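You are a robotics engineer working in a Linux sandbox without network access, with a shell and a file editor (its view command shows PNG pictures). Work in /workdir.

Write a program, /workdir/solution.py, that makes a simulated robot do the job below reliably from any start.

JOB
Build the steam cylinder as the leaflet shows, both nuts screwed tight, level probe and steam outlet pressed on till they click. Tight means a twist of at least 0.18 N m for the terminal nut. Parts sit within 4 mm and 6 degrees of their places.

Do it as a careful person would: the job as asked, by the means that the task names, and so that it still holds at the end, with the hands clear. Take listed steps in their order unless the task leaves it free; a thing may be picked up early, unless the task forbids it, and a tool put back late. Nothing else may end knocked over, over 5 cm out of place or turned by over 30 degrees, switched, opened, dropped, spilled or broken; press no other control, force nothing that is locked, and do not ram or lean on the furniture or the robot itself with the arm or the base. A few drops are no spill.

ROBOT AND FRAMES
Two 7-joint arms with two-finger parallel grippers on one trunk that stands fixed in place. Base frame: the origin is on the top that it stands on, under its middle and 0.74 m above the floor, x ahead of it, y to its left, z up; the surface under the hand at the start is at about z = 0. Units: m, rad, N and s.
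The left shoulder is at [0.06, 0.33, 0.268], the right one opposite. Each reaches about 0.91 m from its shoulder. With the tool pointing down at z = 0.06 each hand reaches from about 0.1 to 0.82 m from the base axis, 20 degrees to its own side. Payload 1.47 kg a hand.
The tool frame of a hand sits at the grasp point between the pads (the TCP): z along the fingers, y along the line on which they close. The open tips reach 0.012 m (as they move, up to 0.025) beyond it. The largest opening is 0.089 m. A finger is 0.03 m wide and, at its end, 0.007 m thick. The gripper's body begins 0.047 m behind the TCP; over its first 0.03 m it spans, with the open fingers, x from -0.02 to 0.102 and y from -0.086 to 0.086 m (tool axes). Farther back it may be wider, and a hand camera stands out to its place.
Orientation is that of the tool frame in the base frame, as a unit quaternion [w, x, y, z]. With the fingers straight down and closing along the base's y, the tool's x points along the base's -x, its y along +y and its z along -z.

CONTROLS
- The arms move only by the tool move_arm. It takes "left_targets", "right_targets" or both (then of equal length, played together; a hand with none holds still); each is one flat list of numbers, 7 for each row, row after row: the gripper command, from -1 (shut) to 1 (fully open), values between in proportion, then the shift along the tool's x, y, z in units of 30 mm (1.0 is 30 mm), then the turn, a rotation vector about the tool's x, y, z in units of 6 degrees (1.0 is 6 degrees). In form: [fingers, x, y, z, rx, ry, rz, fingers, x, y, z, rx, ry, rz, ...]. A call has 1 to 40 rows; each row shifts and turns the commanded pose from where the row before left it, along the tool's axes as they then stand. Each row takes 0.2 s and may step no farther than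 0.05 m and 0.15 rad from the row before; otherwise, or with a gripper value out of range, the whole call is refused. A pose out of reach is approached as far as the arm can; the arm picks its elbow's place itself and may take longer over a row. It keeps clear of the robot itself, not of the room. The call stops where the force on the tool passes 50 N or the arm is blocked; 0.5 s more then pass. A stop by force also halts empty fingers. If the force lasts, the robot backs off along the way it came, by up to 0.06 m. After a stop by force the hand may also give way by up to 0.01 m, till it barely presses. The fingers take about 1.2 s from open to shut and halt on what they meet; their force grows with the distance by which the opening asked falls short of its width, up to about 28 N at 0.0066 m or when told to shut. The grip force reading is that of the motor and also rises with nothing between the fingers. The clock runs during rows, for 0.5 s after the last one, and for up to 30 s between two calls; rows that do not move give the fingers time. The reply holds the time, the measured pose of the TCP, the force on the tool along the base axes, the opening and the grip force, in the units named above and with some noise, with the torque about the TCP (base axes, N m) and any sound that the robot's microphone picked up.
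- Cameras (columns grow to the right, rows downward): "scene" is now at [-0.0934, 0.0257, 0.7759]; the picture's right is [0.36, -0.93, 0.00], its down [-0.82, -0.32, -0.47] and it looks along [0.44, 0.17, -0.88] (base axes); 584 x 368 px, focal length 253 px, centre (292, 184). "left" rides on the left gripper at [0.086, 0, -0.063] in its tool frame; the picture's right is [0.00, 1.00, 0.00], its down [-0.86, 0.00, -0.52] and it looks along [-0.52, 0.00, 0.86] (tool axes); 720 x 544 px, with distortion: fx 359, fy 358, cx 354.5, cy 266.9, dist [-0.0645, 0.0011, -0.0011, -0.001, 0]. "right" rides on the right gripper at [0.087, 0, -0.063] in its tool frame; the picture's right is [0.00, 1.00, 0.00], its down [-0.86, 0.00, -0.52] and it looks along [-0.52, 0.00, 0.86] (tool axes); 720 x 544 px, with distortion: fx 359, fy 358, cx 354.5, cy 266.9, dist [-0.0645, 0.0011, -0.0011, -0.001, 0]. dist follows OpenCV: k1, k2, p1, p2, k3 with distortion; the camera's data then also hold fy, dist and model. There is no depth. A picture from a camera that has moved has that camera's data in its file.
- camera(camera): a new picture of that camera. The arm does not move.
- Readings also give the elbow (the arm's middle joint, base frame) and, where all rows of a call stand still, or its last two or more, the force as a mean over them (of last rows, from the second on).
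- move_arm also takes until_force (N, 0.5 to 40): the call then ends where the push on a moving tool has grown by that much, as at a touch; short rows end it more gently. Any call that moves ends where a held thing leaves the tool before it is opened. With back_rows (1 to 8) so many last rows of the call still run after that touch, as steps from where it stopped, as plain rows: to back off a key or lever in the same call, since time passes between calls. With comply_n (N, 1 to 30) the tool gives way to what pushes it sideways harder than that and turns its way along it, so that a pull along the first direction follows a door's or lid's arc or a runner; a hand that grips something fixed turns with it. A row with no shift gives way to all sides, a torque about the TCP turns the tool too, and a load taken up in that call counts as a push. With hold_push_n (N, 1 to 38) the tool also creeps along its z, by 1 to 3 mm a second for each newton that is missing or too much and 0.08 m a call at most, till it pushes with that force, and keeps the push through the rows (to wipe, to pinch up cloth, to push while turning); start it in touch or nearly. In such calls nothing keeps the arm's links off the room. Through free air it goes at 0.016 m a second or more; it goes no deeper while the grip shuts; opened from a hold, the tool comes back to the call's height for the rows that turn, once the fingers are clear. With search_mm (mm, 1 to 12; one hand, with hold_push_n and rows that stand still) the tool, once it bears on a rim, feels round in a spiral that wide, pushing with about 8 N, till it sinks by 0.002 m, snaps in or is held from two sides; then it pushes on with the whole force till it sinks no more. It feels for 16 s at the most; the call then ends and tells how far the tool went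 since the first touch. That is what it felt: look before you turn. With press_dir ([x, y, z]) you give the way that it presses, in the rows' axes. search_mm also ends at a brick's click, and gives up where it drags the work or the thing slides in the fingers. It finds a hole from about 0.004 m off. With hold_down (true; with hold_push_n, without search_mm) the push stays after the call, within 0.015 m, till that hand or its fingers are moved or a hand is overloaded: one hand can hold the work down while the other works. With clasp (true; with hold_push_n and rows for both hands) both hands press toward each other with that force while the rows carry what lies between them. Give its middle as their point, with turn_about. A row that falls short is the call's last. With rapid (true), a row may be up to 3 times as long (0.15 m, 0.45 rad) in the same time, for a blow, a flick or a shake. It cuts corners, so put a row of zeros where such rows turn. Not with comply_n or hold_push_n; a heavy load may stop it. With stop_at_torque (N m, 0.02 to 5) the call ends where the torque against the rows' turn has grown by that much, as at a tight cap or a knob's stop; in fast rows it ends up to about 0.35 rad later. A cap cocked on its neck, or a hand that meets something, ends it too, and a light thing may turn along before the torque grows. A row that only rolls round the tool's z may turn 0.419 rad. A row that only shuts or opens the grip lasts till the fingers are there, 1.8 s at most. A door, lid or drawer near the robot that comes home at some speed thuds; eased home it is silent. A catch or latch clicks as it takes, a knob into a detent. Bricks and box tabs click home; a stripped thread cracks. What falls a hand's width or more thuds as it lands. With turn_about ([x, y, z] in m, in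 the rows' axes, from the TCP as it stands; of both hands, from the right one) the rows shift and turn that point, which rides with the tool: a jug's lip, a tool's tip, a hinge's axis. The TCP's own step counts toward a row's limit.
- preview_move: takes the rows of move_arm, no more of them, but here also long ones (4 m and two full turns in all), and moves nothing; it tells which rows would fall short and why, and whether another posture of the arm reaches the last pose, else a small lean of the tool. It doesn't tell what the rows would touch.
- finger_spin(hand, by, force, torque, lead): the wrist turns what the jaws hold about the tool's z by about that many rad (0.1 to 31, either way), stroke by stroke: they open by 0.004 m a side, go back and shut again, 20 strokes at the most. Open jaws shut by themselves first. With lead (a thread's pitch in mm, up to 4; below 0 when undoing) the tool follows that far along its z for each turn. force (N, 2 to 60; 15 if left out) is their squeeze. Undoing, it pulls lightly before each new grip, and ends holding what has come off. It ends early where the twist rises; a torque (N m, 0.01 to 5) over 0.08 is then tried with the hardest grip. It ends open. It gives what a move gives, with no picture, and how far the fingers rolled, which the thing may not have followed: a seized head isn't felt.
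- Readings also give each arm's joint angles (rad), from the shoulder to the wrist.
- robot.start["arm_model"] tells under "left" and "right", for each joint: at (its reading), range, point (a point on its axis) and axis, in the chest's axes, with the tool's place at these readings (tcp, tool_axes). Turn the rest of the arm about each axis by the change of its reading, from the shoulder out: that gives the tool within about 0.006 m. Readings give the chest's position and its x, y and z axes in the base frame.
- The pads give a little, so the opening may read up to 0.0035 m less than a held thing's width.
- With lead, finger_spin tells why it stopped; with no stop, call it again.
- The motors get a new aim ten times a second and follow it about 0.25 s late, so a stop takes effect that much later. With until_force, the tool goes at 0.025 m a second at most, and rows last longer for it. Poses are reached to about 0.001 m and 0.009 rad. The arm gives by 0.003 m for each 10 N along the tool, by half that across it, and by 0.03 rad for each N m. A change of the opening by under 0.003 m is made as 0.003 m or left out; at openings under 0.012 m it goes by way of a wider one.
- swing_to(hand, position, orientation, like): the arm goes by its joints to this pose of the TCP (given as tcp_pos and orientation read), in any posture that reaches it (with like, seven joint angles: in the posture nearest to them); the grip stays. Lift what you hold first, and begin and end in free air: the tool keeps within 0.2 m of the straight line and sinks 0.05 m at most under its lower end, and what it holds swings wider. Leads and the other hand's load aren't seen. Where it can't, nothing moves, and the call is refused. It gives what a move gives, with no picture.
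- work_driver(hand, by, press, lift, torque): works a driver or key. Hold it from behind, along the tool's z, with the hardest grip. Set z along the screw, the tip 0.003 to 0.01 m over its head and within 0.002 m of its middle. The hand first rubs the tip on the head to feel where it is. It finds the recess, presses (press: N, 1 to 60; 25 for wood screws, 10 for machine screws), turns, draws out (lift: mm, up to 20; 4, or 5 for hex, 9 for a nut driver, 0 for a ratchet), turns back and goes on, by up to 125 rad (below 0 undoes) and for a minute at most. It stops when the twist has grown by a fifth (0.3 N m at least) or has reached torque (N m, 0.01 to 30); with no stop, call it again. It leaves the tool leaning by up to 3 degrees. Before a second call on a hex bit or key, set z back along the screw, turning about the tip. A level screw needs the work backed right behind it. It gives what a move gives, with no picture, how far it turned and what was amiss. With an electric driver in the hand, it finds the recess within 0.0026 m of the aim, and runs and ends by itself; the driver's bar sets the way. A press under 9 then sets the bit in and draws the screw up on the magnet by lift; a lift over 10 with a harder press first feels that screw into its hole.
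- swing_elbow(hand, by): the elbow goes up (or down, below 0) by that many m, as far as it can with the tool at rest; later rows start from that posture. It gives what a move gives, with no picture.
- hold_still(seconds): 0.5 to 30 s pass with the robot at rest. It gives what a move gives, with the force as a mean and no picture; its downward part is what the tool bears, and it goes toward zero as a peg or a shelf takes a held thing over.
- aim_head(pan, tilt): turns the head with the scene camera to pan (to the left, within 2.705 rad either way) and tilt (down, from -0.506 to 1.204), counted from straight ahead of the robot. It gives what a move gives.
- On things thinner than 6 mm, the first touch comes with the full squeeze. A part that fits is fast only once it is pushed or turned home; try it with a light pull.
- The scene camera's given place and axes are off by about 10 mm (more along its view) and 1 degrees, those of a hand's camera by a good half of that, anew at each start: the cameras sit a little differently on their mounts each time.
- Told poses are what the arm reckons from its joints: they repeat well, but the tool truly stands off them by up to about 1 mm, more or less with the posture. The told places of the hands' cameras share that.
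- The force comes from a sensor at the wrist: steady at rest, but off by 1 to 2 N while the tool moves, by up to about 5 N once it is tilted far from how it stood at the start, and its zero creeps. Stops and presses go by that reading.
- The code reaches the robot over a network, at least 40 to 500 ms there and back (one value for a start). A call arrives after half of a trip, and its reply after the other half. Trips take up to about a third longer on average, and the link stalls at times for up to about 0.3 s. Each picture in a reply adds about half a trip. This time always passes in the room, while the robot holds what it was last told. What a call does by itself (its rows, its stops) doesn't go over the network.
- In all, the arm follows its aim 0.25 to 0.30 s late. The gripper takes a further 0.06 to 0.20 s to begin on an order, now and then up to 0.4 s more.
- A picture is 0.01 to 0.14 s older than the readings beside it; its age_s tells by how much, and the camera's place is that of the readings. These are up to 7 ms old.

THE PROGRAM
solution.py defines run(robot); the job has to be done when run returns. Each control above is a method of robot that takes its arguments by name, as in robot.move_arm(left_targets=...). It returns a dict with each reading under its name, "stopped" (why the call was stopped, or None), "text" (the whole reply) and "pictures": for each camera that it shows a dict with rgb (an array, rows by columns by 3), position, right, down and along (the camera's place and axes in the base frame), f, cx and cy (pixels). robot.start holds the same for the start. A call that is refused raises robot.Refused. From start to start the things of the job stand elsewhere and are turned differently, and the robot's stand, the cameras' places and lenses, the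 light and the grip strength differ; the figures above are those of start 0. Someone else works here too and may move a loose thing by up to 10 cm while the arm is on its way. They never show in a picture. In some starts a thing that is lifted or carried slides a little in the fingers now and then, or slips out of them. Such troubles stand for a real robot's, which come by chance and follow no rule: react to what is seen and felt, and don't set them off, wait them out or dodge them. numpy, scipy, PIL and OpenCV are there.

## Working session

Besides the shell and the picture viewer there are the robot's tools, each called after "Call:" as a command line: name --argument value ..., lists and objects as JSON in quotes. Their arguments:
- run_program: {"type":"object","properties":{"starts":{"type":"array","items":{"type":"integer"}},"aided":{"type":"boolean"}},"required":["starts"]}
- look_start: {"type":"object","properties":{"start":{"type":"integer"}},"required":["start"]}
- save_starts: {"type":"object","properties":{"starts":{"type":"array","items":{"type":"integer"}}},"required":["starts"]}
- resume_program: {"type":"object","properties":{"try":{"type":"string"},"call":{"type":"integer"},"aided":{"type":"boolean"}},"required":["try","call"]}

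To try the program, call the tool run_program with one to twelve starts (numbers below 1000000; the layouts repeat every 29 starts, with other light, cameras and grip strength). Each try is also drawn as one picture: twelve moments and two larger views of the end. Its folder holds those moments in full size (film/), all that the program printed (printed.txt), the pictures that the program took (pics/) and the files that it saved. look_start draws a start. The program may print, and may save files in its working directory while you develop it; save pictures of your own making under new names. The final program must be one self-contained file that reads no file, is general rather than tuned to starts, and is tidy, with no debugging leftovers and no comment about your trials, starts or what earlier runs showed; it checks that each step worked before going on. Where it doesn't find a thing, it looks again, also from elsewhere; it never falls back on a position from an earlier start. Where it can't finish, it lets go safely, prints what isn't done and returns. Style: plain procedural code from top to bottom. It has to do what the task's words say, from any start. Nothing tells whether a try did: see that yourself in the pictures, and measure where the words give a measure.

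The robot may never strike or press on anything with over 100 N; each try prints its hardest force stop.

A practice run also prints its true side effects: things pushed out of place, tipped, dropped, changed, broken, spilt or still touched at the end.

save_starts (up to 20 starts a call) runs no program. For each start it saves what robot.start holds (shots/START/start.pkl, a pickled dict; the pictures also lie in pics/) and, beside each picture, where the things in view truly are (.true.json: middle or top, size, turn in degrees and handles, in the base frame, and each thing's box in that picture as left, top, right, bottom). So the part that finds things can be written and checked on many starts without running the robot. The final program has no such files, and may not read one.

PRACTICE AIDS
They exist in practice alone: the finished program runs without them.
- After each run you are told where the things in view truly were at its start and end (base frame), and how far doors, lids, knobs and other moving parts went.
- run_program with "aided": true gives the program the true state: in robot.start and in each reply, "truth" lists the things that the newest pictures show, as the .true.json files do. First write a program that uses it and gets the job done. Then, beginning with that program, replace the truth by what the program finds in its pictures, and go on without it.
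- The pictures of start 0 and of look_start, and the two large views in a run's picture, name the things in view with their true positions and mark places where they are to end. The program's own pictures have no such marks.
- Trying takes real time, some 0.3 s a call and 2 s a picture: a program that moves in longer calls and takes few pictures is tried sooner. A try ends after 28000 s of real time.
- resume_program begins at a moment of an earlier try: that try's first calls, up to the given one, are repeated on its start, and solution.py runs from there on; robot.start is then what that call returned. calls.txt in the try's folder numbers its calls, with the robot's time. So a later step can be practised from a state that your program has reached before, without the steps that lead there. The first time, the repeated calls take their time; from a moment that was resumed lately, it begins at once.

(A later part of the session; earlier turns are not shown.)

```bash
cd /workdir && cat src/g_plan.py src/h_move.py
```

```text
# ---------------------------------------------------------------- planning grasps

def site(z, width, depth, rank=0, y=0, turned=(0, 0, 0), least=5):
    """A place for the pads, in mm. They close along its y; the tips pass it by depth, or by least when they lean. Rank 0 is best."""
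    return {"frame": shift(0, y / 1000, z / 1000) @ turn(np.radians(turned)), "width": width / 1000,
            "depth": depth / 1000, "least": min(least, depth) / 1000, "rank": rank}


ENDWAYS = (90, 0, 0)
SITES = {
    "strainer": [site(99, 12.8, 10), site(70, 30.2, 12, 2)],
    "electrode": [site(145, 5.7, 24, turned=(0, 0, 90)), site(145, 5.7, 24, 2)],
    "bar": [site(5, 26, 3.5, turned=(0, 0, 90))] + [site(8, 26, 5, 1, y, (0, 0, 90)) for y in (-47, 47)],
    "gasket": [site(2.5, 8.4, 2, 0, y) for y in (71.4, -71.4)],
    "lid": [site(16, 24, 8, turned=(0, 0, angle)) for angle in range(0, 360, 15)],
    "washer": [site(2.4, 24, 4.5), site(3.8, 24, 4.5, 4, least=0)],
    "nut": [site(9, 25.6, 5), site(6, 25.6, 5, 1), site(12.5, 25.6, 5, 1), site(7, 14, 7, 3, turned=ENDWAYS)],
    "probe": [site(46, 16, 8), site(18, 4.8, 6, 3, least=2), site(9, 4.8, 6, 4, least=2),
              site(28, 55.8, 6, 4, turned=ENDWAYS)],
    "outlet": [site(36, 22.8, 9), site(10, 33.6, 9, 1), site(23, 45.8, 9, 3, turned=ENDWAYS)],
}
LEANS = (0, -15, -30, 15, 25, 33, -45, -68)
MOST_SLOPE = 0.28  # of the line on which the fingers close

# The tilts in which a part is laid down to be gripped anew, the one nearest to its seat first; and where.
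STAGES = {"strainer": (0, 90), "electrode": (94,), "nut": (0, 90, 180), "probe": (90,), "outlet": (101, 0, 180)}
SPOTS = [(0.09, -0.36), (0.04, -0.36), (0.12, -0.33), (-0.125, -0.27), (-0.125, -0.2), (0.05, 0.14), (0.05, 0.22),
         (-0.125, -0.12), (0.12, -0.11), (0.05, 0.29), (-0.06, 0.28)]
RAILS = (-0.085, 0.19, 0.022)  # the gasket's holder

# Round the board: table, leaflet, wall, what stands beyond its two ends, and the room under the shell's rim.
SURROUNDINGS = [box(-600, 600, -900, 900, -50, 0), box(385, 500, -900, 900, 0, 900), box(185, 400, -40, 900, 0, 60),
                box(215, 400, -40, 900, 0, 130), box(250, 400, -40, 900, 0, 270),
                box(-170, 170, -900, -440, 0, 78), box(-170, 170, -900, -475, 0, 150), box(-200, 200, 440, 900, 0, 60),
                tube(81, 12, 133, hole=74)]
TRUNK = [tube(55, 0, 800), tube(65, 0, 340, x=60, y=330), tube(65, 0, 340, x=60, y=-330)]
ROOMY, TIGHT, GROUND_GAP = 0.004, 0.001, 0.0012
TRAVEL_LEVEL, OVER_STUDS = 0.26, 0.205
FAILED = []  # hand and pose of the grasps and placements that have just failed


def shape(solids, pose=np.eye(4)):
    """Solids prepared for clearance checks."""
    return {"solids": solids, "points": apply(pose, surface(solids, 0.005)), "back": inverse(pose),
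            "centres": np.array([solid["centre"] for solid in solids]), "sizes": np.array([solid["size"] for solid in solids])}


@lru_cache(maxsize=None)
def hand_shape(opening, closing_to=None):
    return shape(fingers(opening, closing_to) + HAND_BODY)


@lru_cache(maxsize=None)
def part_shape(kind):
    return shape(SOLIDS[kind])


def obstacles(*without):
    """All that the hands must keep off, but for these parts."""
    return [shape(*body) for body in bodies(*without) + [(SURROUNDINGS, SCENE["board"]), (TRUNK, np.eye(4))]]


def keeps_off(points, body, margin):
    """Whether all the points stay margin away from the body."""
    local = apply(body["back"], points)
    near = (body["centres"] + body["sizes"] + margin > local.min(axis=0)) & (body["centres"] - body["sizes"] - margin < local.max(axis=0))
    return all(distance_to(body["solids"][k], local).min() >= margin for k in np.flatnonzero(near.all(axis=1)))


def is_clear(body, pose, room, margin):
    """Whether the body stays margin away from what is beside it and GROUND_GAP above what is under it."""
    pose = shift(z=max(margin - GROUND_GAP, 0)) @ pose
    points, back = apply(pose, body["points"]), inverse(pose)
    return (all(keeps_off(points, other, margin) for other in room)
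            and all(keeps_off(apply(back, other["points"]), body, margin) for other in room))


def lean_of(tool):
    return np.degrees(np.arctan2(-tool[..., 2, 0], -tool[..., 2, 2]))


def outward_heading(hand, point):
    return heading(point[:2] - ROBOT["arms"][hand]["point"][0][:2])


def strain(hand, tool):
    """How awkward a pose is: the arm folded or stretched, the wrist rolled far, the hand leaning."""
    distance = np.linalg.norm(tool[:2, 3] - ROBOT["arms"][hand]["point"][0][:2])
    roll = wrapped(heading(tool[:3, 1]) + 90 - outward_heading(hand, tool[:3, 3]))
    return 4 * abs(distance - 0.4) + abs(roll) / 360 + abs(lean_of(tool)) / 12 + 8 * abs(tool[2, 1])


def raised(tool, points, level):
    """The tool's pose, lifted until none of the points that ride with it is below level."""
    return shift(z=max(0, level - apply(tool, points)[:, 2].min())) @ tool


def is_possible(hand, tool, points):
    """Whether the arm can take this pose, with the points that ride on it well away from the other arm's shoulder."""
    from_shoulder = apply(tool, points) - ROBOT["arms"][other_hand(hand)]["point"][0]
    return np.linalg.norm(from_shoulder[:, :2], axis=1).min() > 0.15 and posture(hand, tool) is not None


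def tops(hand, tool, points):
    """The possible poses at travelling height: straight above this one, then ever farther aside."""
    for distance, angle in [(0, 0), *product((0.06, 0.12), (180, 0, 90, -90))]:
        aside = apply(about_z(outward_heading(hand, tool[:3, 3]) + angle), [distance, 0, 0])
        top = shift(*aside) @ raised(tool, points, TRAVEL_LEVEL)
        if is_possible(hand, top, points):
            yield top


def in_reach(hand, tool, points, room):
    """Whether the arm can come down to this pose with its forearm clear of the room."""
    if (any(hand == failed[0] and is_near(tool, failed[1], 0.05, 12) for failed in FAILED)
            or not all(is_possible(hand, pose, points) for pose in (tool, raised(shift(z=0.09) @ tool, points, OVER_STUDS + 0.025)))
            or next(tops(hand, tool, points), None) is None):
        return False
    model = ROBOT["arms"][hand]
    elbow, wrist, axis = model["point"][3], model["point"][5], model["axis"][4]
    forearm = apply(arm_chain(model, posture(hand, tool))[4], np.linspace(wrist, wrist + 0.8 * axis * (axis @ (elbow - wrist)), 8))
    return all(keeps_off(forearm, other, 0.052) for other in room)


def turned_copies(kind, pose):
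    """The poses in which the part looks just the same."""
    if kind not in SYMMETRY:
        pose = shift(*pose[:3, 3]) @ about_z(heading(pose[:3, 2])) @ about_y(tilt(pose))
    return pose @ TURNS[::SYMMETRY.get(kind, 15) // 15]


def fingerprint(pose):
    return (pose.round(4) + 0).tobytes()


def pad_points(place, lean, headroom):
    """Where on the pad the site may lie so that the pad's lower corner stays off the ground: across and depth."""
    sine, cosine = np.sin(np.radians(lean)), np.cos(np.radians(lean))
    options = [(across, min(place["depth"], (headroom - GROUND_GAP - 0.0003 - 0.015 * abs(sine) + across * sine) / cosine))
               for across in np.array([0, 4, -4, 8, -8, 11, -11]) / 1000]
    options = [(across, depth) for across, depth in options if depth >= (place["least"] if lean else 0)]
    options = options[:1] + [option for option in options[1:] if abs(option[0]) == 0.008]
    return options + [(across, depth / 2) for across, depth in options if not lean]


def grasps(kind, pose):
    """All ways to take the part, best first. Each has the tool's pose and the grip: the part in the tool's frame."""
    found, tried = [], set()
    bottom = apply(pose, part_shape(kind)["points"])[:, 2].min()
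    levels = sorted(levels_near(middle(kind, pose)), key=lambda level: abs(level - bottom))[:2]
    for place, copy in product(SITES[kind], turned_copies(kind, pose)):
        frame = copy @ place["frame"]
        pitch = np.degrees(np.arctan2(-frame[2, 0], frame[2, 2]))
        facing = frame @ about_y(-pitch)
        if abs(frame[2, 1]) > MOST_SLOPE or fingerprint(facing) in tried:
            continue
        tried.add(fingerprint(facing))
        height = frame[2, 3] - abs(frame[2, 1]) * (place["width"] / 2 + 0.012)
        for lean in LEANS:
            for across, depth in {pad for level in levels for pad in pad_points(place, lean, height - level)}:
                pad = shift(across, 0, finger_reach(place["width"]) - depth)
                hold = pad @ about_y(lean - 180)
                tool, grip = facing @ inverse(hold), hold @ about_y(pitch) @ inverse(place["frame"])
                cost = place["rank"] + 150 * (place["depth"] - depth) + 150 * abs(across)
                found += [{"kind": kind, "hand": hand, "tool": tool, "grip": grip, "width": place["width"], "pad": pad,
                           "cost": cost + strain(hand, tool)} for hand in HANDS]
    return sorted(found, key=lambda grasp: grasp["cost"])


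def load_points(grasp):
    """Points of the hand and of the part that it holds, in the tool's frame."""
    return np.vstack([hand_shape(grasp["width"])["points"], apply(grasp["grip"], part_shape(grasp["kind"])["points"])])


def opening_for(grasp, margin):
    return grasp["width"] + 3 * margin + 0.002


def can_take(grasp, room, margin):
    return (is_clear(hand_shape(opening_for(grasp, margin), grasp["width"]), grasp["tool"], room, margin)
            and is_clear(hand_shape(grasp["width"] + 0.002), inverse(grasp["grip"]), [part_shape(grasp["kind"])], 0.0002)
            and in_reach(grasp["hand"], grasp["tool"], load_points(grasp), room))


def is_flimsy(grasp):
    """Whether only a corner of the pads holds a nut; that is good for turning it over on the spot, but not for carrying it."""
    return grasp["kind"] == "nut" and lean_of(grasp["tool"]) < -50


def goal_at(kind, pose, lowest_lean, highest_lean):
    return {"pose": pose, "copies": turned_copies(kind, pose), "leans": (lowest_lean, highest_lean)}


def placements(grasp, goal, room):
    """Poses of the tool that bring the part to the goal and leave the hand room to open, best first."""
    opened = hand_shape(grasp["width"] + 0.007, grasp["width"])
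    tools = goal["copies"] @ inverse(grasp["grip"])
    tools = tools[(abs(tools[:, 2, 1]) < MOST_SLOPE) & (lean_of(tools) > goal["leans"][0]) & (lean_of(tools) < goal["leans"][1])]
    if is_flimsy(grasp):
        tools = [tool for tool in tools if is_near(tool, grasp["tool"], 0.06, 95)]
    for margin, low in product((ROOMY, 0.0005), sorted(tools, key=lambda tool: strain(grasp["hand"], tool))):
        tool = raised(low, opened["points"], BOARD_TOP + GROUND_GAP + 0.0003)
        if (tool[2, 3] - low[2, 3] < (0.02 if grasp["kind"] == "washer" else 0.009) and is_clear(opened, tool, room, margin)
                and in_reach(grasp["hand"], tool, load_points(grasp), room)):
            yield tool


def transfers(kind, pose, goals, room, margins):
    """Each grasp that can bring the part from this pose to one of the goals, with that goal."""
    reached = {}
    for margin, grasp in product(margins, grasps(kind, pose)):
        key = (grasp["hand"], fingerprint(grasp["grip"]), is_flimsy(grasp) and fingerprint(grasp["tool"]))
        if key not in reached:
            reached[key] = next((goal for goal in goals if next(placements(grasp, goal, room), None) is not None), None)
        if reached[key] and (margin >= ROOMY or lean_of(grasp["tool"]) > -40) and can_take(grasp, room, margin):
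            yield dict(grasp, opening=opening_for(grasp, margin)), reached[key]


def free_spots(kind, part_tilt, room):
    """Goals on the board where the part can be laid down in this tilt."""
    headings = (0, 90) if kind == "bar" else (0,) if part_tilt % 180 == 0 else (45, 75, 100)
    for spot, angle in product([(x, y, BOARD_TOP) for x, y in SPOTS] + [RAILS] * (kind == "gasket"), headings):
        pose = resting(kind, apply(SCENE["board"], spot), spot[2], part_tilt, angle)
        if is_clear(part_shape(kind), shift(z=0.002) @ pose, room, 0.012):
            yield goal_at(kind, pose, -46, 46)


def plans(part, seat, room):
    """Grasps with their goals: the seat if that can be done at once, else a spot from which to go on."""
    kind = part["kind"]
    yield from transfers(kind, part["pose"], [seat], room, (ROOMY, TIGHT))
    known = [seat]
    for part_tilt in STAGES.get(kind, (0,)):
        onward = list(known)
        spots = (spot for spot in free_spots(kind, part_tilt, room) if np.linalg.norm((spot["pose"] - part["pose"])[:3, 3]) > 0.01
                 and any(transfers(kind, spot["pose"], onward, room, (0.006,))))
        while some := list(islice(spots, 3)):
            yield from transfers(kind, part["pose"], some, room, (ROOMY, TIGHT))
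            known += some


# ---------------------------------------------------------------- getting about

PARKING = {"left": hand_pose((0.3, 0.55, 0.33), 180), "right": hand_pose((0.3, -0.52, 0.33), 180)}
HELD = {}  # the grasp by which a hand holds a part


def riding(hand):
    """Points of the hand and of what it holds, in the tool's frame."""
    return load_points(HELD[hand]) if hand in HELD else hand_shape(0.018)["points"]


def has_hold(hand, grasp):
    return abs(reading(hand, "gripper_width") - grasp["width"]) < 0.0035


def check_hold(hand):
    if hand in HELD and not has_hold(hand, HELD[hand]):
        raise Trouble("the %s has slipped" % HELD[hand]["kind"])


def creep(hand, goal, force=8, step=0.005):
    """Moves slowly and stops at a touch. True if the way was free."""
    stopped = move(hand, goal, step, until_force=force)["stopped"]
    check_hold(hand)
    return not stopped


def glide(hand, goal, force=8):
    """Moves slowly along a way that should be free."""
    if not creep(hand, goal, force):
        raise Trouble("the %s hand met something on its way" % hand)


def whole_room():
    """The obstacles for brisk moves. They include the room over the cylinder, where a part may just have been set."""
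    return obstacles() + [shape([tube(62, 133, 1000 * OVER_STUDS)], SCENE["shell"])]


def is_free(hand, pose, room, margin):
    """Whether the hand, with its load or at any opening, stays margin away from the room and twice that above it."""
    pose = shift(z=-2 * margin) @ pose
    if hand not in HELD:
        return is_clear(hand_shape(FULL_OPENING, 0), pose, room, margin)
    return (is_clear(hand_shape(HELD[hand]["width"]), pose, room, margin)
            and is_clear(part_shape(HELD[hand]["kind"]), pose @ HELD[hand]["grip"], room, margin))


def hover_over(hand, tool):
    """The lowest pose straight above this one from which the way up is free."""
    room, hover = whole_room(), raised(tool, riding(hand), TRAVEL_LEVEL)
    for height in np.arange(0, hover[2, 3] - tool[2, 3], 0.015)[::-1]:
        if not is_free(hand, shift(z=height) @ tool, room, 0.012):
            break
        hover = shift(z=height) @ tool
    return hover


def is_at(hand, goal):
    return is_near(AIM[hand], goal, 0.0005, 0.1)


def go_straight(hand, goal):
    """Moves briskly to goal if the straight way is free and in reach. True if the hand is there."""
    if not is_at(hand, goal):
        room = whole_room()
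        if not (all(is_free(hand, pose, room, 0.006) for pose in poses_between(AIM[hand], goal, 0.02)[1:-1]) and reachable(hand, goal)):
            return False
        move(hand, goal)
        check_hold(hand)
    return True


def keeps_posture(hand, goal):
    """Whether all joints turn smoothly on the straight way to goal."""
    joints = [reading(hand, "joint angles")] + [posture(hand, pose) for pose in poses_between(AIM[hand], goal, 0.03)]
    return all(angles is not None for angles in joints) and abs(np.diff(joints, axis=0)).max() < 0.5


def travel(hand, goal):
    """Swings to goal; where that is refused, by way of a pose halfway there. True if the hand is there."""
    half = shift(*(goal - AIM[hand])[:3, 3] / 2)
    stops = [raised(pose, riding(hand), TRAVEL_LEVEL) for pose in (inverse(half) @ goal, half @ AIM[hand])]
    arrived = swing(hand, goal) or any(swing(hand, stop) and swing(hand, goal) for stop in stops)
    check_hold(hand)
    return arrived


def rise(hand):
    """Rises slowly while things are near; a part that catches on its way up gets a second pull."""
    hover = hover_over(hand, AIM[hand])
    if not (is_at(hand, hover) or creep(hand, hover, 15)):
        glide(hand, hover, 15)


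def lift_clear(hand):
    """Rises until the hand and its load are above everything on the board."""
    rise(hand)
    if not any(go_straight(hand, top) for top in tops(hand, AIM[hand], riding(hand))):
        raise Trouble("the %s hand cannot rise" % hand)


def park(hand):
    if not is_at(hand, PARKING[hand]):
        lift_clear(hand)
        if not travel(hand, PARKING[hand]):
            raise Trouble("the %s hand cannot get out of the way" % hand)


def approach(hand, goal, opening):
    """Brings the hand to goal from above, with this opening. False if the arm cannot get there."""
    park(other_hand(hand))
    rise(hand)
    hover = hover_over(hand, goal)
    if not (np.linalg.norm((AIM[hand] - goal)[:2, 3]) < 0.09 and keeps_posture(hand, hover) and go_straight(hand, hover)):
        lift_clear(hand)
        if not any(travel(hand, top) and go_straight(hand, hover) for top in islice(tops(hand, goal, riding(hand)), 3)):
            return False
    if opening != OPENING[hand]:
        jaws(hand, opening)
    if not is_at(hand, goal):
        if not reachable(hand, goal):
            return False
        glide(hand, goal)
    return True


# ---------------------------------------------------------------- looking round

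CAMERA = (0.086, 0, -0.063)  # in the tool's frame
OVERVIEW_LINES = {"left": (0.26, 0.12), "right": (-0.22, -0.04)}
OVERVIEWS = ((0.36, 0, -20), (0.28, 180, -10), (0.4, 90, -10))  # x, yaw and lean of the hand, one for each round
SEARCH_ORDER = ("electrode", "strainer", "lid", "gasket", "bar", "outlet", "probe", "washer", "nut")


def views_from(hand, tools):
    return [look(hand) for tool in tools if approach(hand, tool, FULL_OPENING)]


def overview(hand, x, yaw, lean):
    return views_from(hand, [hand_pose((x, y, 0.31), yaw, lean) for y in OVERVIEW_LINES[hand]])


def views_round_shell(hand):
    place = SCENE["shell"][:2, 3]
    return views_from(hand, [hand_pose((*place, 0.28), outward_heading(hand, place) + roll) for roll in (45, 135, 225, 315)])


def get_bearings():
    """Finds the shell and the board, and measures how both cameras sit. Gives the views of the board."""
    BUILT[:] = [dict(solid) for solid in SOLIDS["shell"]]
    for viewpoint in OVERVIEWS:
        views = []
        for hand in HANDS:
            far_views = overview(hand, *viewpoint)
            MOUNT[hand] = np.eye(4)
            if not views:
                _, SCENE["shell"] = find_shell(far_views)
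            round_views = views_round_shell(hand)
            if len(round_views) < 3 or calibrate(hand, round_views, far_views) < SURE:
                break
            views += far_views
        else:
            return views
    raise Trouble("the cylinder shell was not found")


def close_views(point, without=None):
    """Two views of the point from near by and from different sides, as far as the arms allow."""
    room, views = obstacles(without), []
    options = [(hand, hand_pose(point, yaw, lean) @ shift(z=-distance), distance)
               for hand, yaw, lean, distance in product(HANDS, range(0, 360, 45), (0, -20), (0.12, 0.2, 0.28))]
    for hand, tool, _ in sorted(options, key=lambda option: strain(*option[:2]) + 15 * option[2]):
        if views and (hand != views[0]["hand"] or tool[:3, 1] @ views[0]["tool"][:3, 1] > 0.2
                      or np.linalg.norm(apply(tool - views[0]["tool"], CAMERA)[:2]) < 0.08):
            continue
        hidden = any(hidden_by(solid, apply(inverse(pose), [point + 0.006 * UP]), apply(inverse(pose) @ tool, CAMERA))[0]
                     for solids, pose in bodies(without) for solid in solids)
        opened = hand_shape(FULL_OPENING)
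        if not hidden and is_clear(opened, shift(z=-0.02) @ tool, room, 0.012) and in_reach(hand, tool, opened["points"], room):
            views += views_from(hand, [tool])
            if len(views) == 2:
                break
    return views


def inspect(part):
    """Looks closely at a part and notes how it lies. False if it is not there."""
    point = middle(part["kind"], part["pose"])
    score, pose = identify(close_views(point, part), part["kind"], point, 0.014, part)
    if score > PLAUSIBLE:
        gap = support_gap(part["kind"], pose)
        part["pose"] = shift(z=-gap * (abs(gap) < 0.003)) @ pose
    return score > PLAUSIBLE


def is_new(part):
    """Whether the part lies neither where a known one does nor on the seat of its twin."""
    known = [middle(other["kind"], other["pose"]) for other in LOOSE]
    known += [apply(SCENE["shell"], np.array(step[1:4]) / 1000) for step in STEPS if step[0] == part["kind"] and step[2]]
    return all(np.linalg.norm((place - middle(part["kind"], part["pose"]))[:2]) > 0.014 for place in known)


def note_parts(views, kind, count, urgent):
    """Notes up to count parts of this kind; it looks closely at those that are doubtful or urgent."""
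    for score, pose in leads(views, kind, count):
        part = {"kind": kind, "pose": pose}
        if is_new(part) and ((score > SURE and not urgent) or inspect(part)) and is_new(part):
            LOOSE.append(part)
            count -= 1
            if not count:
                break


def take_stock(kinds, views=None):
    """Finds where these parts lie, looking again from elsewhere, and into the shell, for any that is missing."""
    LOOSE.clear()
    for attempt, viewpoint in enumerate(OVERVIEWS):
        if attempt or not views:
            views = [view for hand in HANDS for view in overview(hand, *viewpoint)]
        if attempt:
            views += views_round_shell(HANDS[attempt % 2])
        for kind in SEARCH_ORDER:
            if missing := kinds.count(kind) - sum(part["kind"] == kind for part in LOOSE):
                note_parts(views, kind, missing, kind == kinds[0])
        if len(LOOSE) == len(kinds):
            break


def review_cylinder(views, others):
    """Measures anew where the cylinder stands."""
    _, SCENE["shell"] = refine(views, BUILT, SCENE["shell"], (1, 1, 0.5, 0.01, 0.01, 0.5), others, SCENE["shell"])


def review_pins(views, others):
    """Measures anew how the pins in the cylinder lean."""
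    for pin in BUILT:
        if pin["name"] in PINS and not pin.get("held"):
            rest = [solid for solid in BUILT if solid is not pin]
            score, pose = follow(views, [pin], SCENE["shell"], 0.006, (1, 1, 0.01, 0.01, 0.01, 0.01), others + [(rest, SCENE["shell"])])
            if score > PLAUSIBLE:
                pin["centre"] = apply(inverse(SCENE["shell"]) @ pose, pin["centre"])
```

```bash
cd /workdir && cat src/i_handle.py src/j_build.py; cat devk.py
```

```text
# ---------------------------------------------------------------- handling a part

def come_down_on(part, grasp):
    """Brings the open fingers round the part, after a last look. False if the arm cannot get there."""
    hand, kind = grasp["hand"], part["kind"]
    if not approach(hand, shift(z=0.045) @ grasp["tool"], grasp["opening"]) or not reachable(hand, grasp["tool"]):
        FAILED.append((hand, grasp["tool"]))
        return False
    score, pose = follow([look(hand)], SOLIDS[kind], part["pose"], 0.005, (1.5, 1.5, 0.01, 0.01, 0.01, 0.01), bodies(part))
    if score < 0.6 * PLAUSIBLE:
        raise Trouble("the %s is no longer where it was" % kind)
    grasp["tool"] = pose @ inverse(part["pose"]) @ grasp["tool"]
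    creep(hand, shift(z=-0.0007) @ grasp["tool"], 4, 0.004)
    if AIM[hand][2, 3] > grasp["tool"][2, 3] + 0.003:
        FAILED.append((hand, grasp["tool"]))
        raise Trouble("the fingers met something on their way to the %s" % kind)
    return True


def pick(part, grasp):
    """Takes the part. False if the arm cannot get there."""
    hand = grasp["hand"]
    if not come_down_on(part, grasp):
        return False
    jaws(hand, 0)
    if not has_hold(hand, grasp):
        jaws(hand, grasp["opening"])
        FAILED.append((hand, grasp["tool"]))
        raise Trouble("the fingers missed the %s" % part["kind"])
    across, _, along = apply(inverse(tool_pose(hand)), grasp["tool"][:3, 3])
    HELD[hand] = dict(grasp, planned=grasp["grip"], grip=shift(across, 0, along) @ grasp["grip"])
    LOOSE[:] = [other for other in LOOSE if other is not part]
    return True


def pick_by_plan(part, options):
    """Takes the part by the first of these plans that works out. Gives the hand and the goal."""
    return next(((grasp["hand"], goal) for grasp, goal in islice(options, 15) if pick(part, grasp)), (None, None))


def measure_grip(view, grasp):
    """How the part sits in the fingers; it may have slid down. An electrode, seen edge on, does not show that."""
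    if grasp["kind"] == "electrode":
        return grasp["grip"]
    solids, others = SOLIDS[grasp["kind"]], bodies()
    pad = view["tool"] @ grasp["pad"]
    level_pad = pad @ about_y(lean_of(pad))
    fits = []
    for slide in np.arange(0, 0.016, 0.003):
        _, pose = scan([view], solids, shift(z=-slide) @ view["tool"] @ grasp["planned"], 0.0015, others, level_pad[:3, 1:3].T)
        score, pose = refine([view], solids, pose, (0.002, 0.4, 1, 0.3, 0.002, 1.5), others, level_pad)
        fits.append((score - 4 * slide, pose))
    score, pose = best(fits)
    return inverse(view["tool"]) @ pose if score > PLAUSIBLE else grasp["planned"]


def present(hand, goal, height):
    """Brings the held part this high above the goal. Gives the view from there and the tool's pose at the goal."""
    grasp = HELD[hand]
    for tool in islice(placements(dict(grasp, grip=grasp["planned"]), goal, obstacles()), 8):
        if approach(hand, shift(z=height) @ tool, 0) and reachable(hand, tool):
            view = look(hand)
            grasp["grip"] = measure_grip(view, grasp)
            return view, tool @ grasp["planned"] @ inverse(grasp["grip"])
        FAILED.append((hand, tool))
    raise Trouble("the %s cannot be brought to its place in this grip" % grasp["kind"])


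def release(hand):
    jaws(hand, HELD.pop(hand)["width"] + 0.007)
    rise(hand)


def lay_down(hand, spot):
    """Lays the held part on the board. Gives it as a loose part."""
    _, tool = present(hand, spot, 0.03)
    glide(hand, shift(z=0.015) @ tool)
    fingers_free = raised(shift(z=-0.002) @ tool, hand_shape(HELD[hand]["width"])["points"], BOARD_TOP + GROUND_GAP)
    creep(hand, fingers_free, 3, 0.002)
    part = {"kind": HELD[hand]["kind"], "pose": spot["pose"]}
    LOOSE.insert(0, part)
    release(hand)
    return part


def make_room(part, seat):
    """Looks closely at a part that is in the way of gripping this one, and lays it aside. True if the way is then free."""
    for other in sorted(LOOSE, key=lambda other: np.linalg.norm(middle(**other) - middle(**part)))[1:3]:
        if any(plans(part, seat, obstacles(part, other))) and inspect(other):
            kind, room = other["kind"], obstacles(other)
            spots = [spot for part_tilt in STAGES.get(kind, (0,)) for spot in free_spots(kind, part_tilt, room)
                     if np.linalg.norm(middle(kind, spot["pose"]) - middle(**part)) > 0.14]
            hand, spot = pick_by_plan(other, transfers(kind, other["pose"], spots, room, (ROOMY, TIGHT)))
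            if hand:
                lay_down(hand, spot)
                break
    return any(plans(part, seat, obstacles(part)))


def let_go():
    """Puts back whatever is still between the fingers, and lifts the hands clear."""
    for hand, grasp in list(HELD.items()):
        with suppress(Trouble):
            grasp["width"] = jaws(hand, 0)
            if grasp["width"] > 0.002 and approach(hand, shift(z=0.06) @ grasp["tool"], 0):
                creep(hand, shift(z=-0.002) @ grasp["tool"], 4, 0.003)
        release(hand)
    for hand in HANDS:
        lift_clear(hand)


# ---------------------------------------------------------------- the steps of the leaflet

MOST_SETBACKS = 8  # in one step


def place_of(step):
    """The part's pose in the cylinder's frame."""
    return shift(*np.array(step[1:4]) / 1000) @ about_z(step[4])


def seat_of(step):
    """The goal at which the part is let go."""
    lean = 36 if step[0] in ("electrode", "probe", "outlet") else 8
    return goal_at(step[0], SCENE["shell"] @ shift(z=LET_GO.get(step[0], 0)) @ place_of(step), -lean, lean)


def gates(step):
    """Where the part's bottom has to be when it meets each of its guides, in the base frame."""
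    reach = 0.06 if step[0] in ("bar", "lid") else 0.01
    for name in GUIDES[step[0]]:
        guides = [solid for solid in BUILT if solid["name"] == name
                  and np.linalg.norm((solid["centre"] - place_of(step)[:3, 3])[:2]) < reach]
        yield apply(SCENE["shell"], [*np.mean([solid["centre"][:2] for solid in guides], axis=0), top_of(guides[0])])


def sink(hand, gate, level):
    """Lowers the tool from a gate's level to this one, feeling for the way in where the part catches. True if it gets in."""
    def gets_below(height):
        creep(hand, shift(z=min(0, level - 0.002 - AIM[hand][2, 3])) @ AIM[hand], 7, 0.003)
        return tool_pose(hand)[2, 3] < height

    start, inside = AIM[hand], max(gate - 0.0075, level + 0.003)
    if HELD[hand]["kind"] != "electrode":
        if gets_below(level + 0.0025):
            return True
        move(hand, AIM[hand], hold_push_n=8, search_mm=4, press_dir=(AIM[hand][:3, :3].T @ -UP).tolist())
        return gets_below(inside)
    # An electrode would turn in the fingers if it were dragged, so it is lifted between tries.
    for x, y in ((0, 0.002), (0, -0.002), (0.002, 0), (-0.002, 0), (0, 0)):
        if gets_below(inside):
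            return True
        move(hand, shift(z=start[2, 3] - AIM[hand][2, 3]) @ AIM[hand], 0.005)
        move(hand, shift(x, y) @ start)
    return False


def thread_in(hand, gate_tools, seated_tool):
    """Lowers the held part past each of its guides in turn. True if it reaches its seat."""
    creep(hand, shift(z=0.005) @ gate_tools[0], 4)
    settle(hand, gate_tools[0], HELD[hand]["grip"][:3, 3])
    for above, below in zip(gate_tools, gate_tools[1:]):
        if not (sink(hand, above[2, 3], below[2, 3] + 0.006) and creep(hand, shift(*(below - above)[:2, 3]) @ AIM[hand], 10)):
            return False
    return sink(hand, gate_tools[-1][2, 3], seated_tool[2, 3])


def insert(hand, step):
    """Lowers the held part into its seat and lets it go."""
    for _ in range(3):
        seat, before = seat_of(step), SCENE["shell"]
        view, tool = present(hand, seat, next(gates(step))[2] - seat["pose"][2, 3] + HOVER.get(step[0], 0.022))
        grip = HELD[hand]["grip"]
        review_cylinder([view], [(SOLIDS[step[0]], view["tool"] @ grip)])
        tool = SCENE["shell"] @ inverse(before) @ tool
        if thread_in(hand, [shift(*(gate - (tool @ grip)[:3, 3])) @ tool for gate in gates(step)], tool):
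            release(hand)
            return
        glide(hand, shift(z=view["tool"][2, 3] - AIM[hand][2, 3]) @ AIM[hand], 15)
    raise Trouble("the %s does not go into its place" % step[0])


def find_seated(step):
    """Looks for the step's part in its place, home or not. Gives its pose, or None."""
    kind, home = step[0], SCENE["shell"] @ place_of(step)
    views, others = close_views(np.r_[home[:2, 3], 0.19]), bodies()
    if not views:
        return None
    fits = [follow(views, SOLIDS[kind], shift(z=height) @ home, 0.005, (1.5, 1.5, 1.5, 2, 2, 2), others)
            for height in np.arange(0, LET_GO.get(kind, 0) + 0.002, 0.003)]
    score, pose = best(by_colour(views, kind, fit, others) for fit in fits)
    others = [(SOLIDS[kind], pose)] if score > SURE else []
    review_cylinder(views, others)
    review_pins(views, others)
    return pose if score > SURE else None


def is_home(step, pose):
    """Whether no point of the part stands much above its place."""
    points = part_shape(step[0])["points"]
    return pose is not None and (apply(pose, points) - apply(place_of(step), points))[:, 2].max() < 0.0045


def note_built(step, pose):
    """Adds the part to the cylinder. Its pins stand where they were measured, until the lid holds them."""
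    for pin in BUILT:
        if step[0] == "lid" and pin["name"] in PINS:
            pin.update(centre=np.r_[np.round(pin["centre"][:2] / 0.05) * 0.05, pin["centre"][2]], held=True)
    for solid in SOLIDS[step[0]]:
        built = dict(placed(solid, place_of(step)), edges=solid["round"])
        if solid["name"] in PINS:
            built["centre"][:2] = apply(inverse(SCENE["shell"]) @ pose, solid["centre"])[:2]
        BUILT.append(built)


def tighten(pose):
    """Runs the nut down its stud until it takes the torque."""
    nut, room = {"kind": "nut", "pose": shift(*pose[:3, 3])}, obstacles()
    grip_point = pose[:3, 3] + (finger_reach(NUT_WIDTH) + 0.001) * UP
    options = [(hand, hand_pose(grip_point, outward_heading(hand, pose[:3, 3]) + roll - 180)) for hand in HANDS for roll in (75, 105)]
    for hand, tool in sorted(options, key=lambda option: strain(*option)):
        grasp = {"hand": hand, "tool": tool, "opening": NUT_WIDTH + 0.014}
        if in_reach(hand, tool, riding(hand), room) and come_down_on(nut, grasp):
            break
    else:
        FAILED.clear()
        raise Trouble("no hand can turn the nut")
    start, turned = AIM[hand], 0
    for _ in range(5):
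        reply = call("finger_spin", hand=hand, by=15, force=15, torque=TIGHT_TORQUE, lead=1000 * PITCH)
        AIM[hand], OPENING[hand] = tool_pose(hand), reading(hand, "gripper_width")
        turned += reply["fingers rolled"]
        if reply["stopped"]:
            break
        move(hand, shift(z=-min(turned * PITCH / (2 * np.pi), LET_GO["nut"])) @ start)
    jaws(hand, grasp["opening"])
    lift_clear(hand)
    if "torque" not in (reply["stopped"] or ""):
        raise Trouble("the nut did not get tight")


def press_home(kind, pose):
    """Presses on the part's top with the shut fingers until it clicks."""
    room, top = obstacles(), apply(pose, UP * max(map(top_of, SOLIDS[kind])))
    options = [(hand, hand_pose(top + finger_reach(0) * UP, yaw)) for hand in HANDS for yaw in range(0, 360, 45)]
    for hand, tool in sorted(options, key=lambda option: strain(*option)):
        if in_reach(hand, tool, riding(hand), room) and approach(hand, shift(z=0.03) @ tool, 0):
            break
    else:
        raise Trouble("no hand can press the %s" % kind)
    glide(hand, shift(z=0.008) @ tool)
    settle(hand, tool)
    free, force = np.array(reading(hand, "wrist_force")), np.zeros(3)
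    creep(hand, shift(z=-0.04) @ AIM[hand], 4, 0.002)
    for _ in range(40):
        stopped = move(hand, shift(*(0.00015 * force[:2]), -0.0025) @ AIM[hand], stop_at_torque=5)["stopped"]
        force = reading(hand, "wrist_force") - free
        if CLICKS or stopped or force[2] > 46:
            break
    move(hand, shift(z=0.02) @ tool_pose(hand), 0.005)
    lift_clear(hand)
    if not CLICKS:
        raise Trouble("the %s did not click" % kind)


def in_cylinder(part):
    return np.linalg.norm((part["pose"] - SCENE["shell"])[:2, 3]) < 0.08


def bring_to_seat(step):
    """Takes a part of the step's kind to its seat, laying it down on the way where it needs another grip."""
    kind = step[0]
    part = min((part for part in LOOSE if part["kind"] == kind), key=lambda part: (not in_cylinder(part), tilt(part["pose"])), default=None)
    for _ in range(6):
        if part is None or not (in_cylinder(part) or inspect(part)):
            raise Trouble("the %s was not found" % kind)
        seat = seat_of(step)
        hand, goal = pick_by_plan(part, plans(part, seat, obstacles(part)))
        if goal is seat:
            insert(hand, step)
            return
        if hand:
            part = lay_down(hand, goal)
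        elif not make_room(part, seat):
            break
    FAILED.clear()
    raise Trouble("no way was found to grip the %s" % kind)


def do_step(index, after_trouble):
    """Does one step of the leaflet. After trouble, it first finds out how things now stand."""
    step, kind, pose = STEPS[index], STEPS[index][0], None
    if after_trouble:
        let_go()
        pose = find_seated(step)
        take_stock([later[0] for later in STEPS[index + (pose is not None):]])
        if pose is not None and kind not in ("nut", "probe", "outlet") and not is_home(step, pose):
            LOOSE.append({"kind": kind, "pose": pose})
            pose = None
    if pose is None:
        CLICKS.clear()
        bring_to_seat(step)
        pose = find_seated(step)
    if pose is not None and kind == "nut":
        tighten(pose)
        pose = find_seated(step)
    if pose is not None and kind in ("probe", "outlet") and not (CLICKS and is_home(step, pose)):
        CLICKS.clear()
        press_home(kind, pose)
        pose = find_seated(step)
    if not is_home(step, pose):
        raise Trouble("the %s does not sit in its place" % kind)
    note_built(step, pose)
    FAILED.clear()


def run(robot):
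    connect(robot)
    done, setbacks, views = 0, 0, None
    while done < len(STEPS) and setbacks < MOST_SETBACKS:
        try:
            if views is None:
                views = get_bearings()
                take_stock([step[0] for step in STEPS], views)
            do_step(done, setbacks > 0)
            done, setbacks = done + 1, 0
        except Trouble as trouble:
            setbacks += 1
            print("Setback:", trouble)
    with suppress(Trouble):
        let_go()
    for hand in HANDS:
        with suppress(Trouble):
            park(hand)
    print("Not done: " + ", ".join(step[0] for step in STEPS[done:]) if STEPS[done:] else "The steam cylinder is built.")
# dev logging wrapped round the solution's functions
import pickle, builtins, time, traceback
def log(*a): builtins.print(*a,file=open('log.txt','a'))
def r1(v,k=1000): return np.round(np.array(v)*k,1).tolist()
def now(): return '%6.1f %4.0f #%d'%(ROBOT['now']['time_s'],time.process_time(),NCALL[0])
PRESS=[]; NCALL=[0]; TRUTH={}; NPIC=[0]
HH={'strainer':108,'electrode':160,'bar':10,'gasket':5,'lid':24,'washer':5,'nut':14,'probe':56,'outlet':46}
def compare(kind,pose):
    c=apply(pose,[0,0,HH[kind]/2000]); ts=[t for t in TRUTH.get('last',[]) if kind in t['name']]
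    o='%s %s t%.1f h%.0f'%(kind,r1(c),tilt(pose),heading(pose[:3,2] if 20<tilt(pose)<160 else pose[:3,0]))
    if not ts: return o
    t=min(ts,key=lambda t:np.linalg.norm(c-t['centre']))
    return o+' ERR %s true t%d y%d'%(r1(c-t['centre']),t['tilt'],t['yaw'])
def wrap(name,after=None,before=None):
    f=globals()[name]
    def g(*a,**k):
        if before: before(*a,**k)
        r=f(*a,**k)
        if after: after(r,*a,**k)
        return r
    globals()[name]=g
def a_call(r,control,**k):
    NCALL[0]+=1
    if r.get('truth') and r.get('pictures'): TRUTH['last']=r['truth']
    h=k.get('hand') or k.get('camera') or ('left' if 'left_targets' in k else 'right')
    t=[l for l in r['text'].split('\n') if l.strip() and not l.startswith(('left_','right_','chest','head','time_s','left joints','right joints'))]
    t=' | '.join(t).replace('the force on the tool changed by as much as was asked; the commanded pose now lies on the row\'s line, as far along as the tool got','TOUCH')
    if control=='camera': builtins.print(now(),'camera',h,file=open('calls.log','a')); return
    line=(now(),control[:5],h[0],{a:b for a,b in k.items() if a in('until_force','hold_push_n','search_mm')} or '','p',r1(r[h+'_tcp_pos']),'y%.0f l%.0f'%(heading(tool_pose(h)[:3,1])-90,lean_of(tool_pose(h))),'q',np.round(np.degrees(r[h+'_joint angles'])).astype(int).tolist(),'F',r[h+'_wrist_force'],'w',r[h+'_gripper_width'],t[:300])
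    builtins.print(*line,file=open('calls.log','a'))
    if 'stop_at_torque' in k: PRESS[:]=PRESS[-1:]+[r[h+'_wrist_force']]; t+=' before %s'%PRESS[0]; line+=(PRESS[0],)
    if 'left the tool' in t and PICKT[1]: log(now(),'  DROP',PICKT[1]['kind'],'%.1f s after pick at'%(r['time_s']-PICKT[0]),r1(PICKT[1]['tool'][:3,3]),'now',r1(r[h+'_tcp_pos']),control,'thud' in t); return
    if 'hold_push_n' in k or 'heard' in t or control=='finger_spin' or (r['stopped'] and 'TOUCH' not in t): log('   ',*line)
wrap('call',a_call)
def a_look(v,hand):
    v['n']=NPIC[0]=NPIC[0]+1
    if SAVE: pickle.dump(dict(pic=v['lens'],hand=hand,tool=v['tool'],w=v['opening'],truth=TRUTH.get('last'),state=(MOUNT,WHITE,SCENE,BUILT,LOOSE,HELD)),open('v%03d.pkl'%v['n'],'wb'))
wrap('look',a_look)
def vs(views): return 'v'+','.join(str(v['n']) for v in views)
wrap('calibrate',lambda r,h,a,b:log(now(),'cal',h,'%.2f'%r,r1(SCENE['shell'][:3,3]),'%.1f'%heading(SCENE['shell'][:3,0]),r1(MOUNT[h][:3,3])))
wrap('take_stock',lambda r,k,v=None:log(now(),'stock',len(LOOSE),'of',len(k),' '.join('%s%s t%.0f'%(p['kind'][0],np.round(middle(p['kind'],p['pose'])[:2]*1000).astype(int).tolist(),tilt(p['pose'])) for p in LOOSE)))
LEAD=[0]
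leads0=leads
def leads(v,k,c):
    for i,(s,p) in enumerate(leads0(v,k,c)):
        if s<SURE or i>=c: log(now(),'  lead',i,vs(v),'%.2f'%s,compare(k,p))
        yield s,p
wrap('identify',lambda r,v,k,*a:len(a)<3 or log(now(),'  identify',vs(v),'%.2f'%r[0],compare(k,r[1]) if r[1] is not None else None))
def kind_of(solids): return next((k for k in HH if SOLIDS[k] is solids),None)
INSEAT=[0]
wrap('find_seated',lambda r,s:(INSEAT.__setitem__(0,0),log(now(),'  seated',SEAT[-1][0] if SEAT else None,'%.2f'%max([0]+[x[1] for x in SEAT]),None if r is None else 'dz %.1f '%((r-place_of(s))[2,3]*1000)+compare(s[0],r))),lambda s:(INSEAT.__setitem__(0,1),SEAT.clear()))
SEAT=[]
wrap('by_colour',lambda r,v,*a:INSEAT[0] and SEAT.append((vs(v),r[0])))
wrap('follow',lambda r,v,s,p,*a:kind_of(s) and not INSEAT[0] and log(now(),'  follow',vs(v),'%.2f'%r[0],'d',r1(middle(kind_of(s),r[1])-middle(kind_of(s),p)),compare(kind_of(s),r[1])))
wrap('come_down_on',lambda r,p,g:r or log(now(),'  UNREACHABLE'),lambda p,g:log(now(),'  grasp',g['hand'],'y%.0f l%.0f'%(heading(g['tool'][:3,1])-90,lean_of(g['tool'])),r1(g['tool'][:3,3]),'w',g.get('width'),'open %.4f'%g['opening'],'pad',r1(g['pad'][:3,3]) if 'pad' in g else ''))
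BEST=[]
wrap('refine',lambda r,*a:BEST.append(round(r[0],2)))
def a_grip(r,v,g):
    d=inverse(g['pad'])@r@inverse(g['planned'])@g['pad']
    log(now(),'  grip',vs([v]),max(BEST+[0]),'d',r1(d[:3,3]),r1(turn_vector(d),57.3),'w',v['opening'],compare(g['kind'],v['tool']@r),'PRIOR',compare(g['kind'],v['tool']@g['grip']).split('ERR')[-1].split('true')[0])
wrap('measure_grip',a_grip,lambda *a:BEST.clear())
wrap('review_cylinder',lambda r,v,o:log(now(),'  review',vs(v),r1(SCENE['shell'][:3,3]),'%.1f'%heading(SCENE['shell'][:3,0]),' '.join(s['name'][0]+str(r1(s['centre'][:2])) for s in BUILT if s['name'] in PINS and not s.get('held')),[t['centre'] for t in TRUTH.get('last',[]) if 'shell' in t['name']]))
wrap('sink',lambda r,h,g,l:log(now(),'  sink',r,'dz %.1f'%((tool_pose(h)[2,3]-l)*1000),'F',reading(h,'wrist_force')))
wrap('lay_down',None,lambda h,s:log(now(),'  lay down at',r1(s['pose'][:3,3]),'t%.0f'%tilt(s['pose'])))
def b_step(i,again):
    step=STEPS[i]
    pickle.dump((MOUNT,WHITE,SCENE,BUILT,LOOSE,AIM,OPENING),open('state%02d.pkl'%STEPS.index(step),'wb')); log(now(),'STEP',STEPS.index(step),step[0])
wrap('do_step',None,b_step)
def reachable(hand, goal):
    t=ROBOT["robot"].preview_move(**rows_to(hand, goal, 0.04))["text"]
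    if "every row is in reach" not in t: log(now(),'  PREVIEW',hand,r1(goal[:3,3]),'y%.0f l%.0f'%(heading(goal[:3,1])-90,lean_of(goal)),t[:300].replace('\n',' '))
    return "every row is in reach" in t
wrap('swing',lambda r,h,g:r or log(now(),'  NOSWING',h,r1(g[:3,3]),'y%.0f l%.0f'%(heading(g[:3,1])-90,lean_of(g))))
PICKT=[0,None]
wrap('pick',lambda r,p,g:PICKT.__setitem__(slice(0,2),[ROBOT['now']['time_s'],g]))
def print(*a): log(now(),'PRINT',*a); builtins.print(*a)
run0=run
def run(robot):
    try: run0(robot)
    except Exception: log(traceback.format_exc()); builtins.print('CRASH')
```

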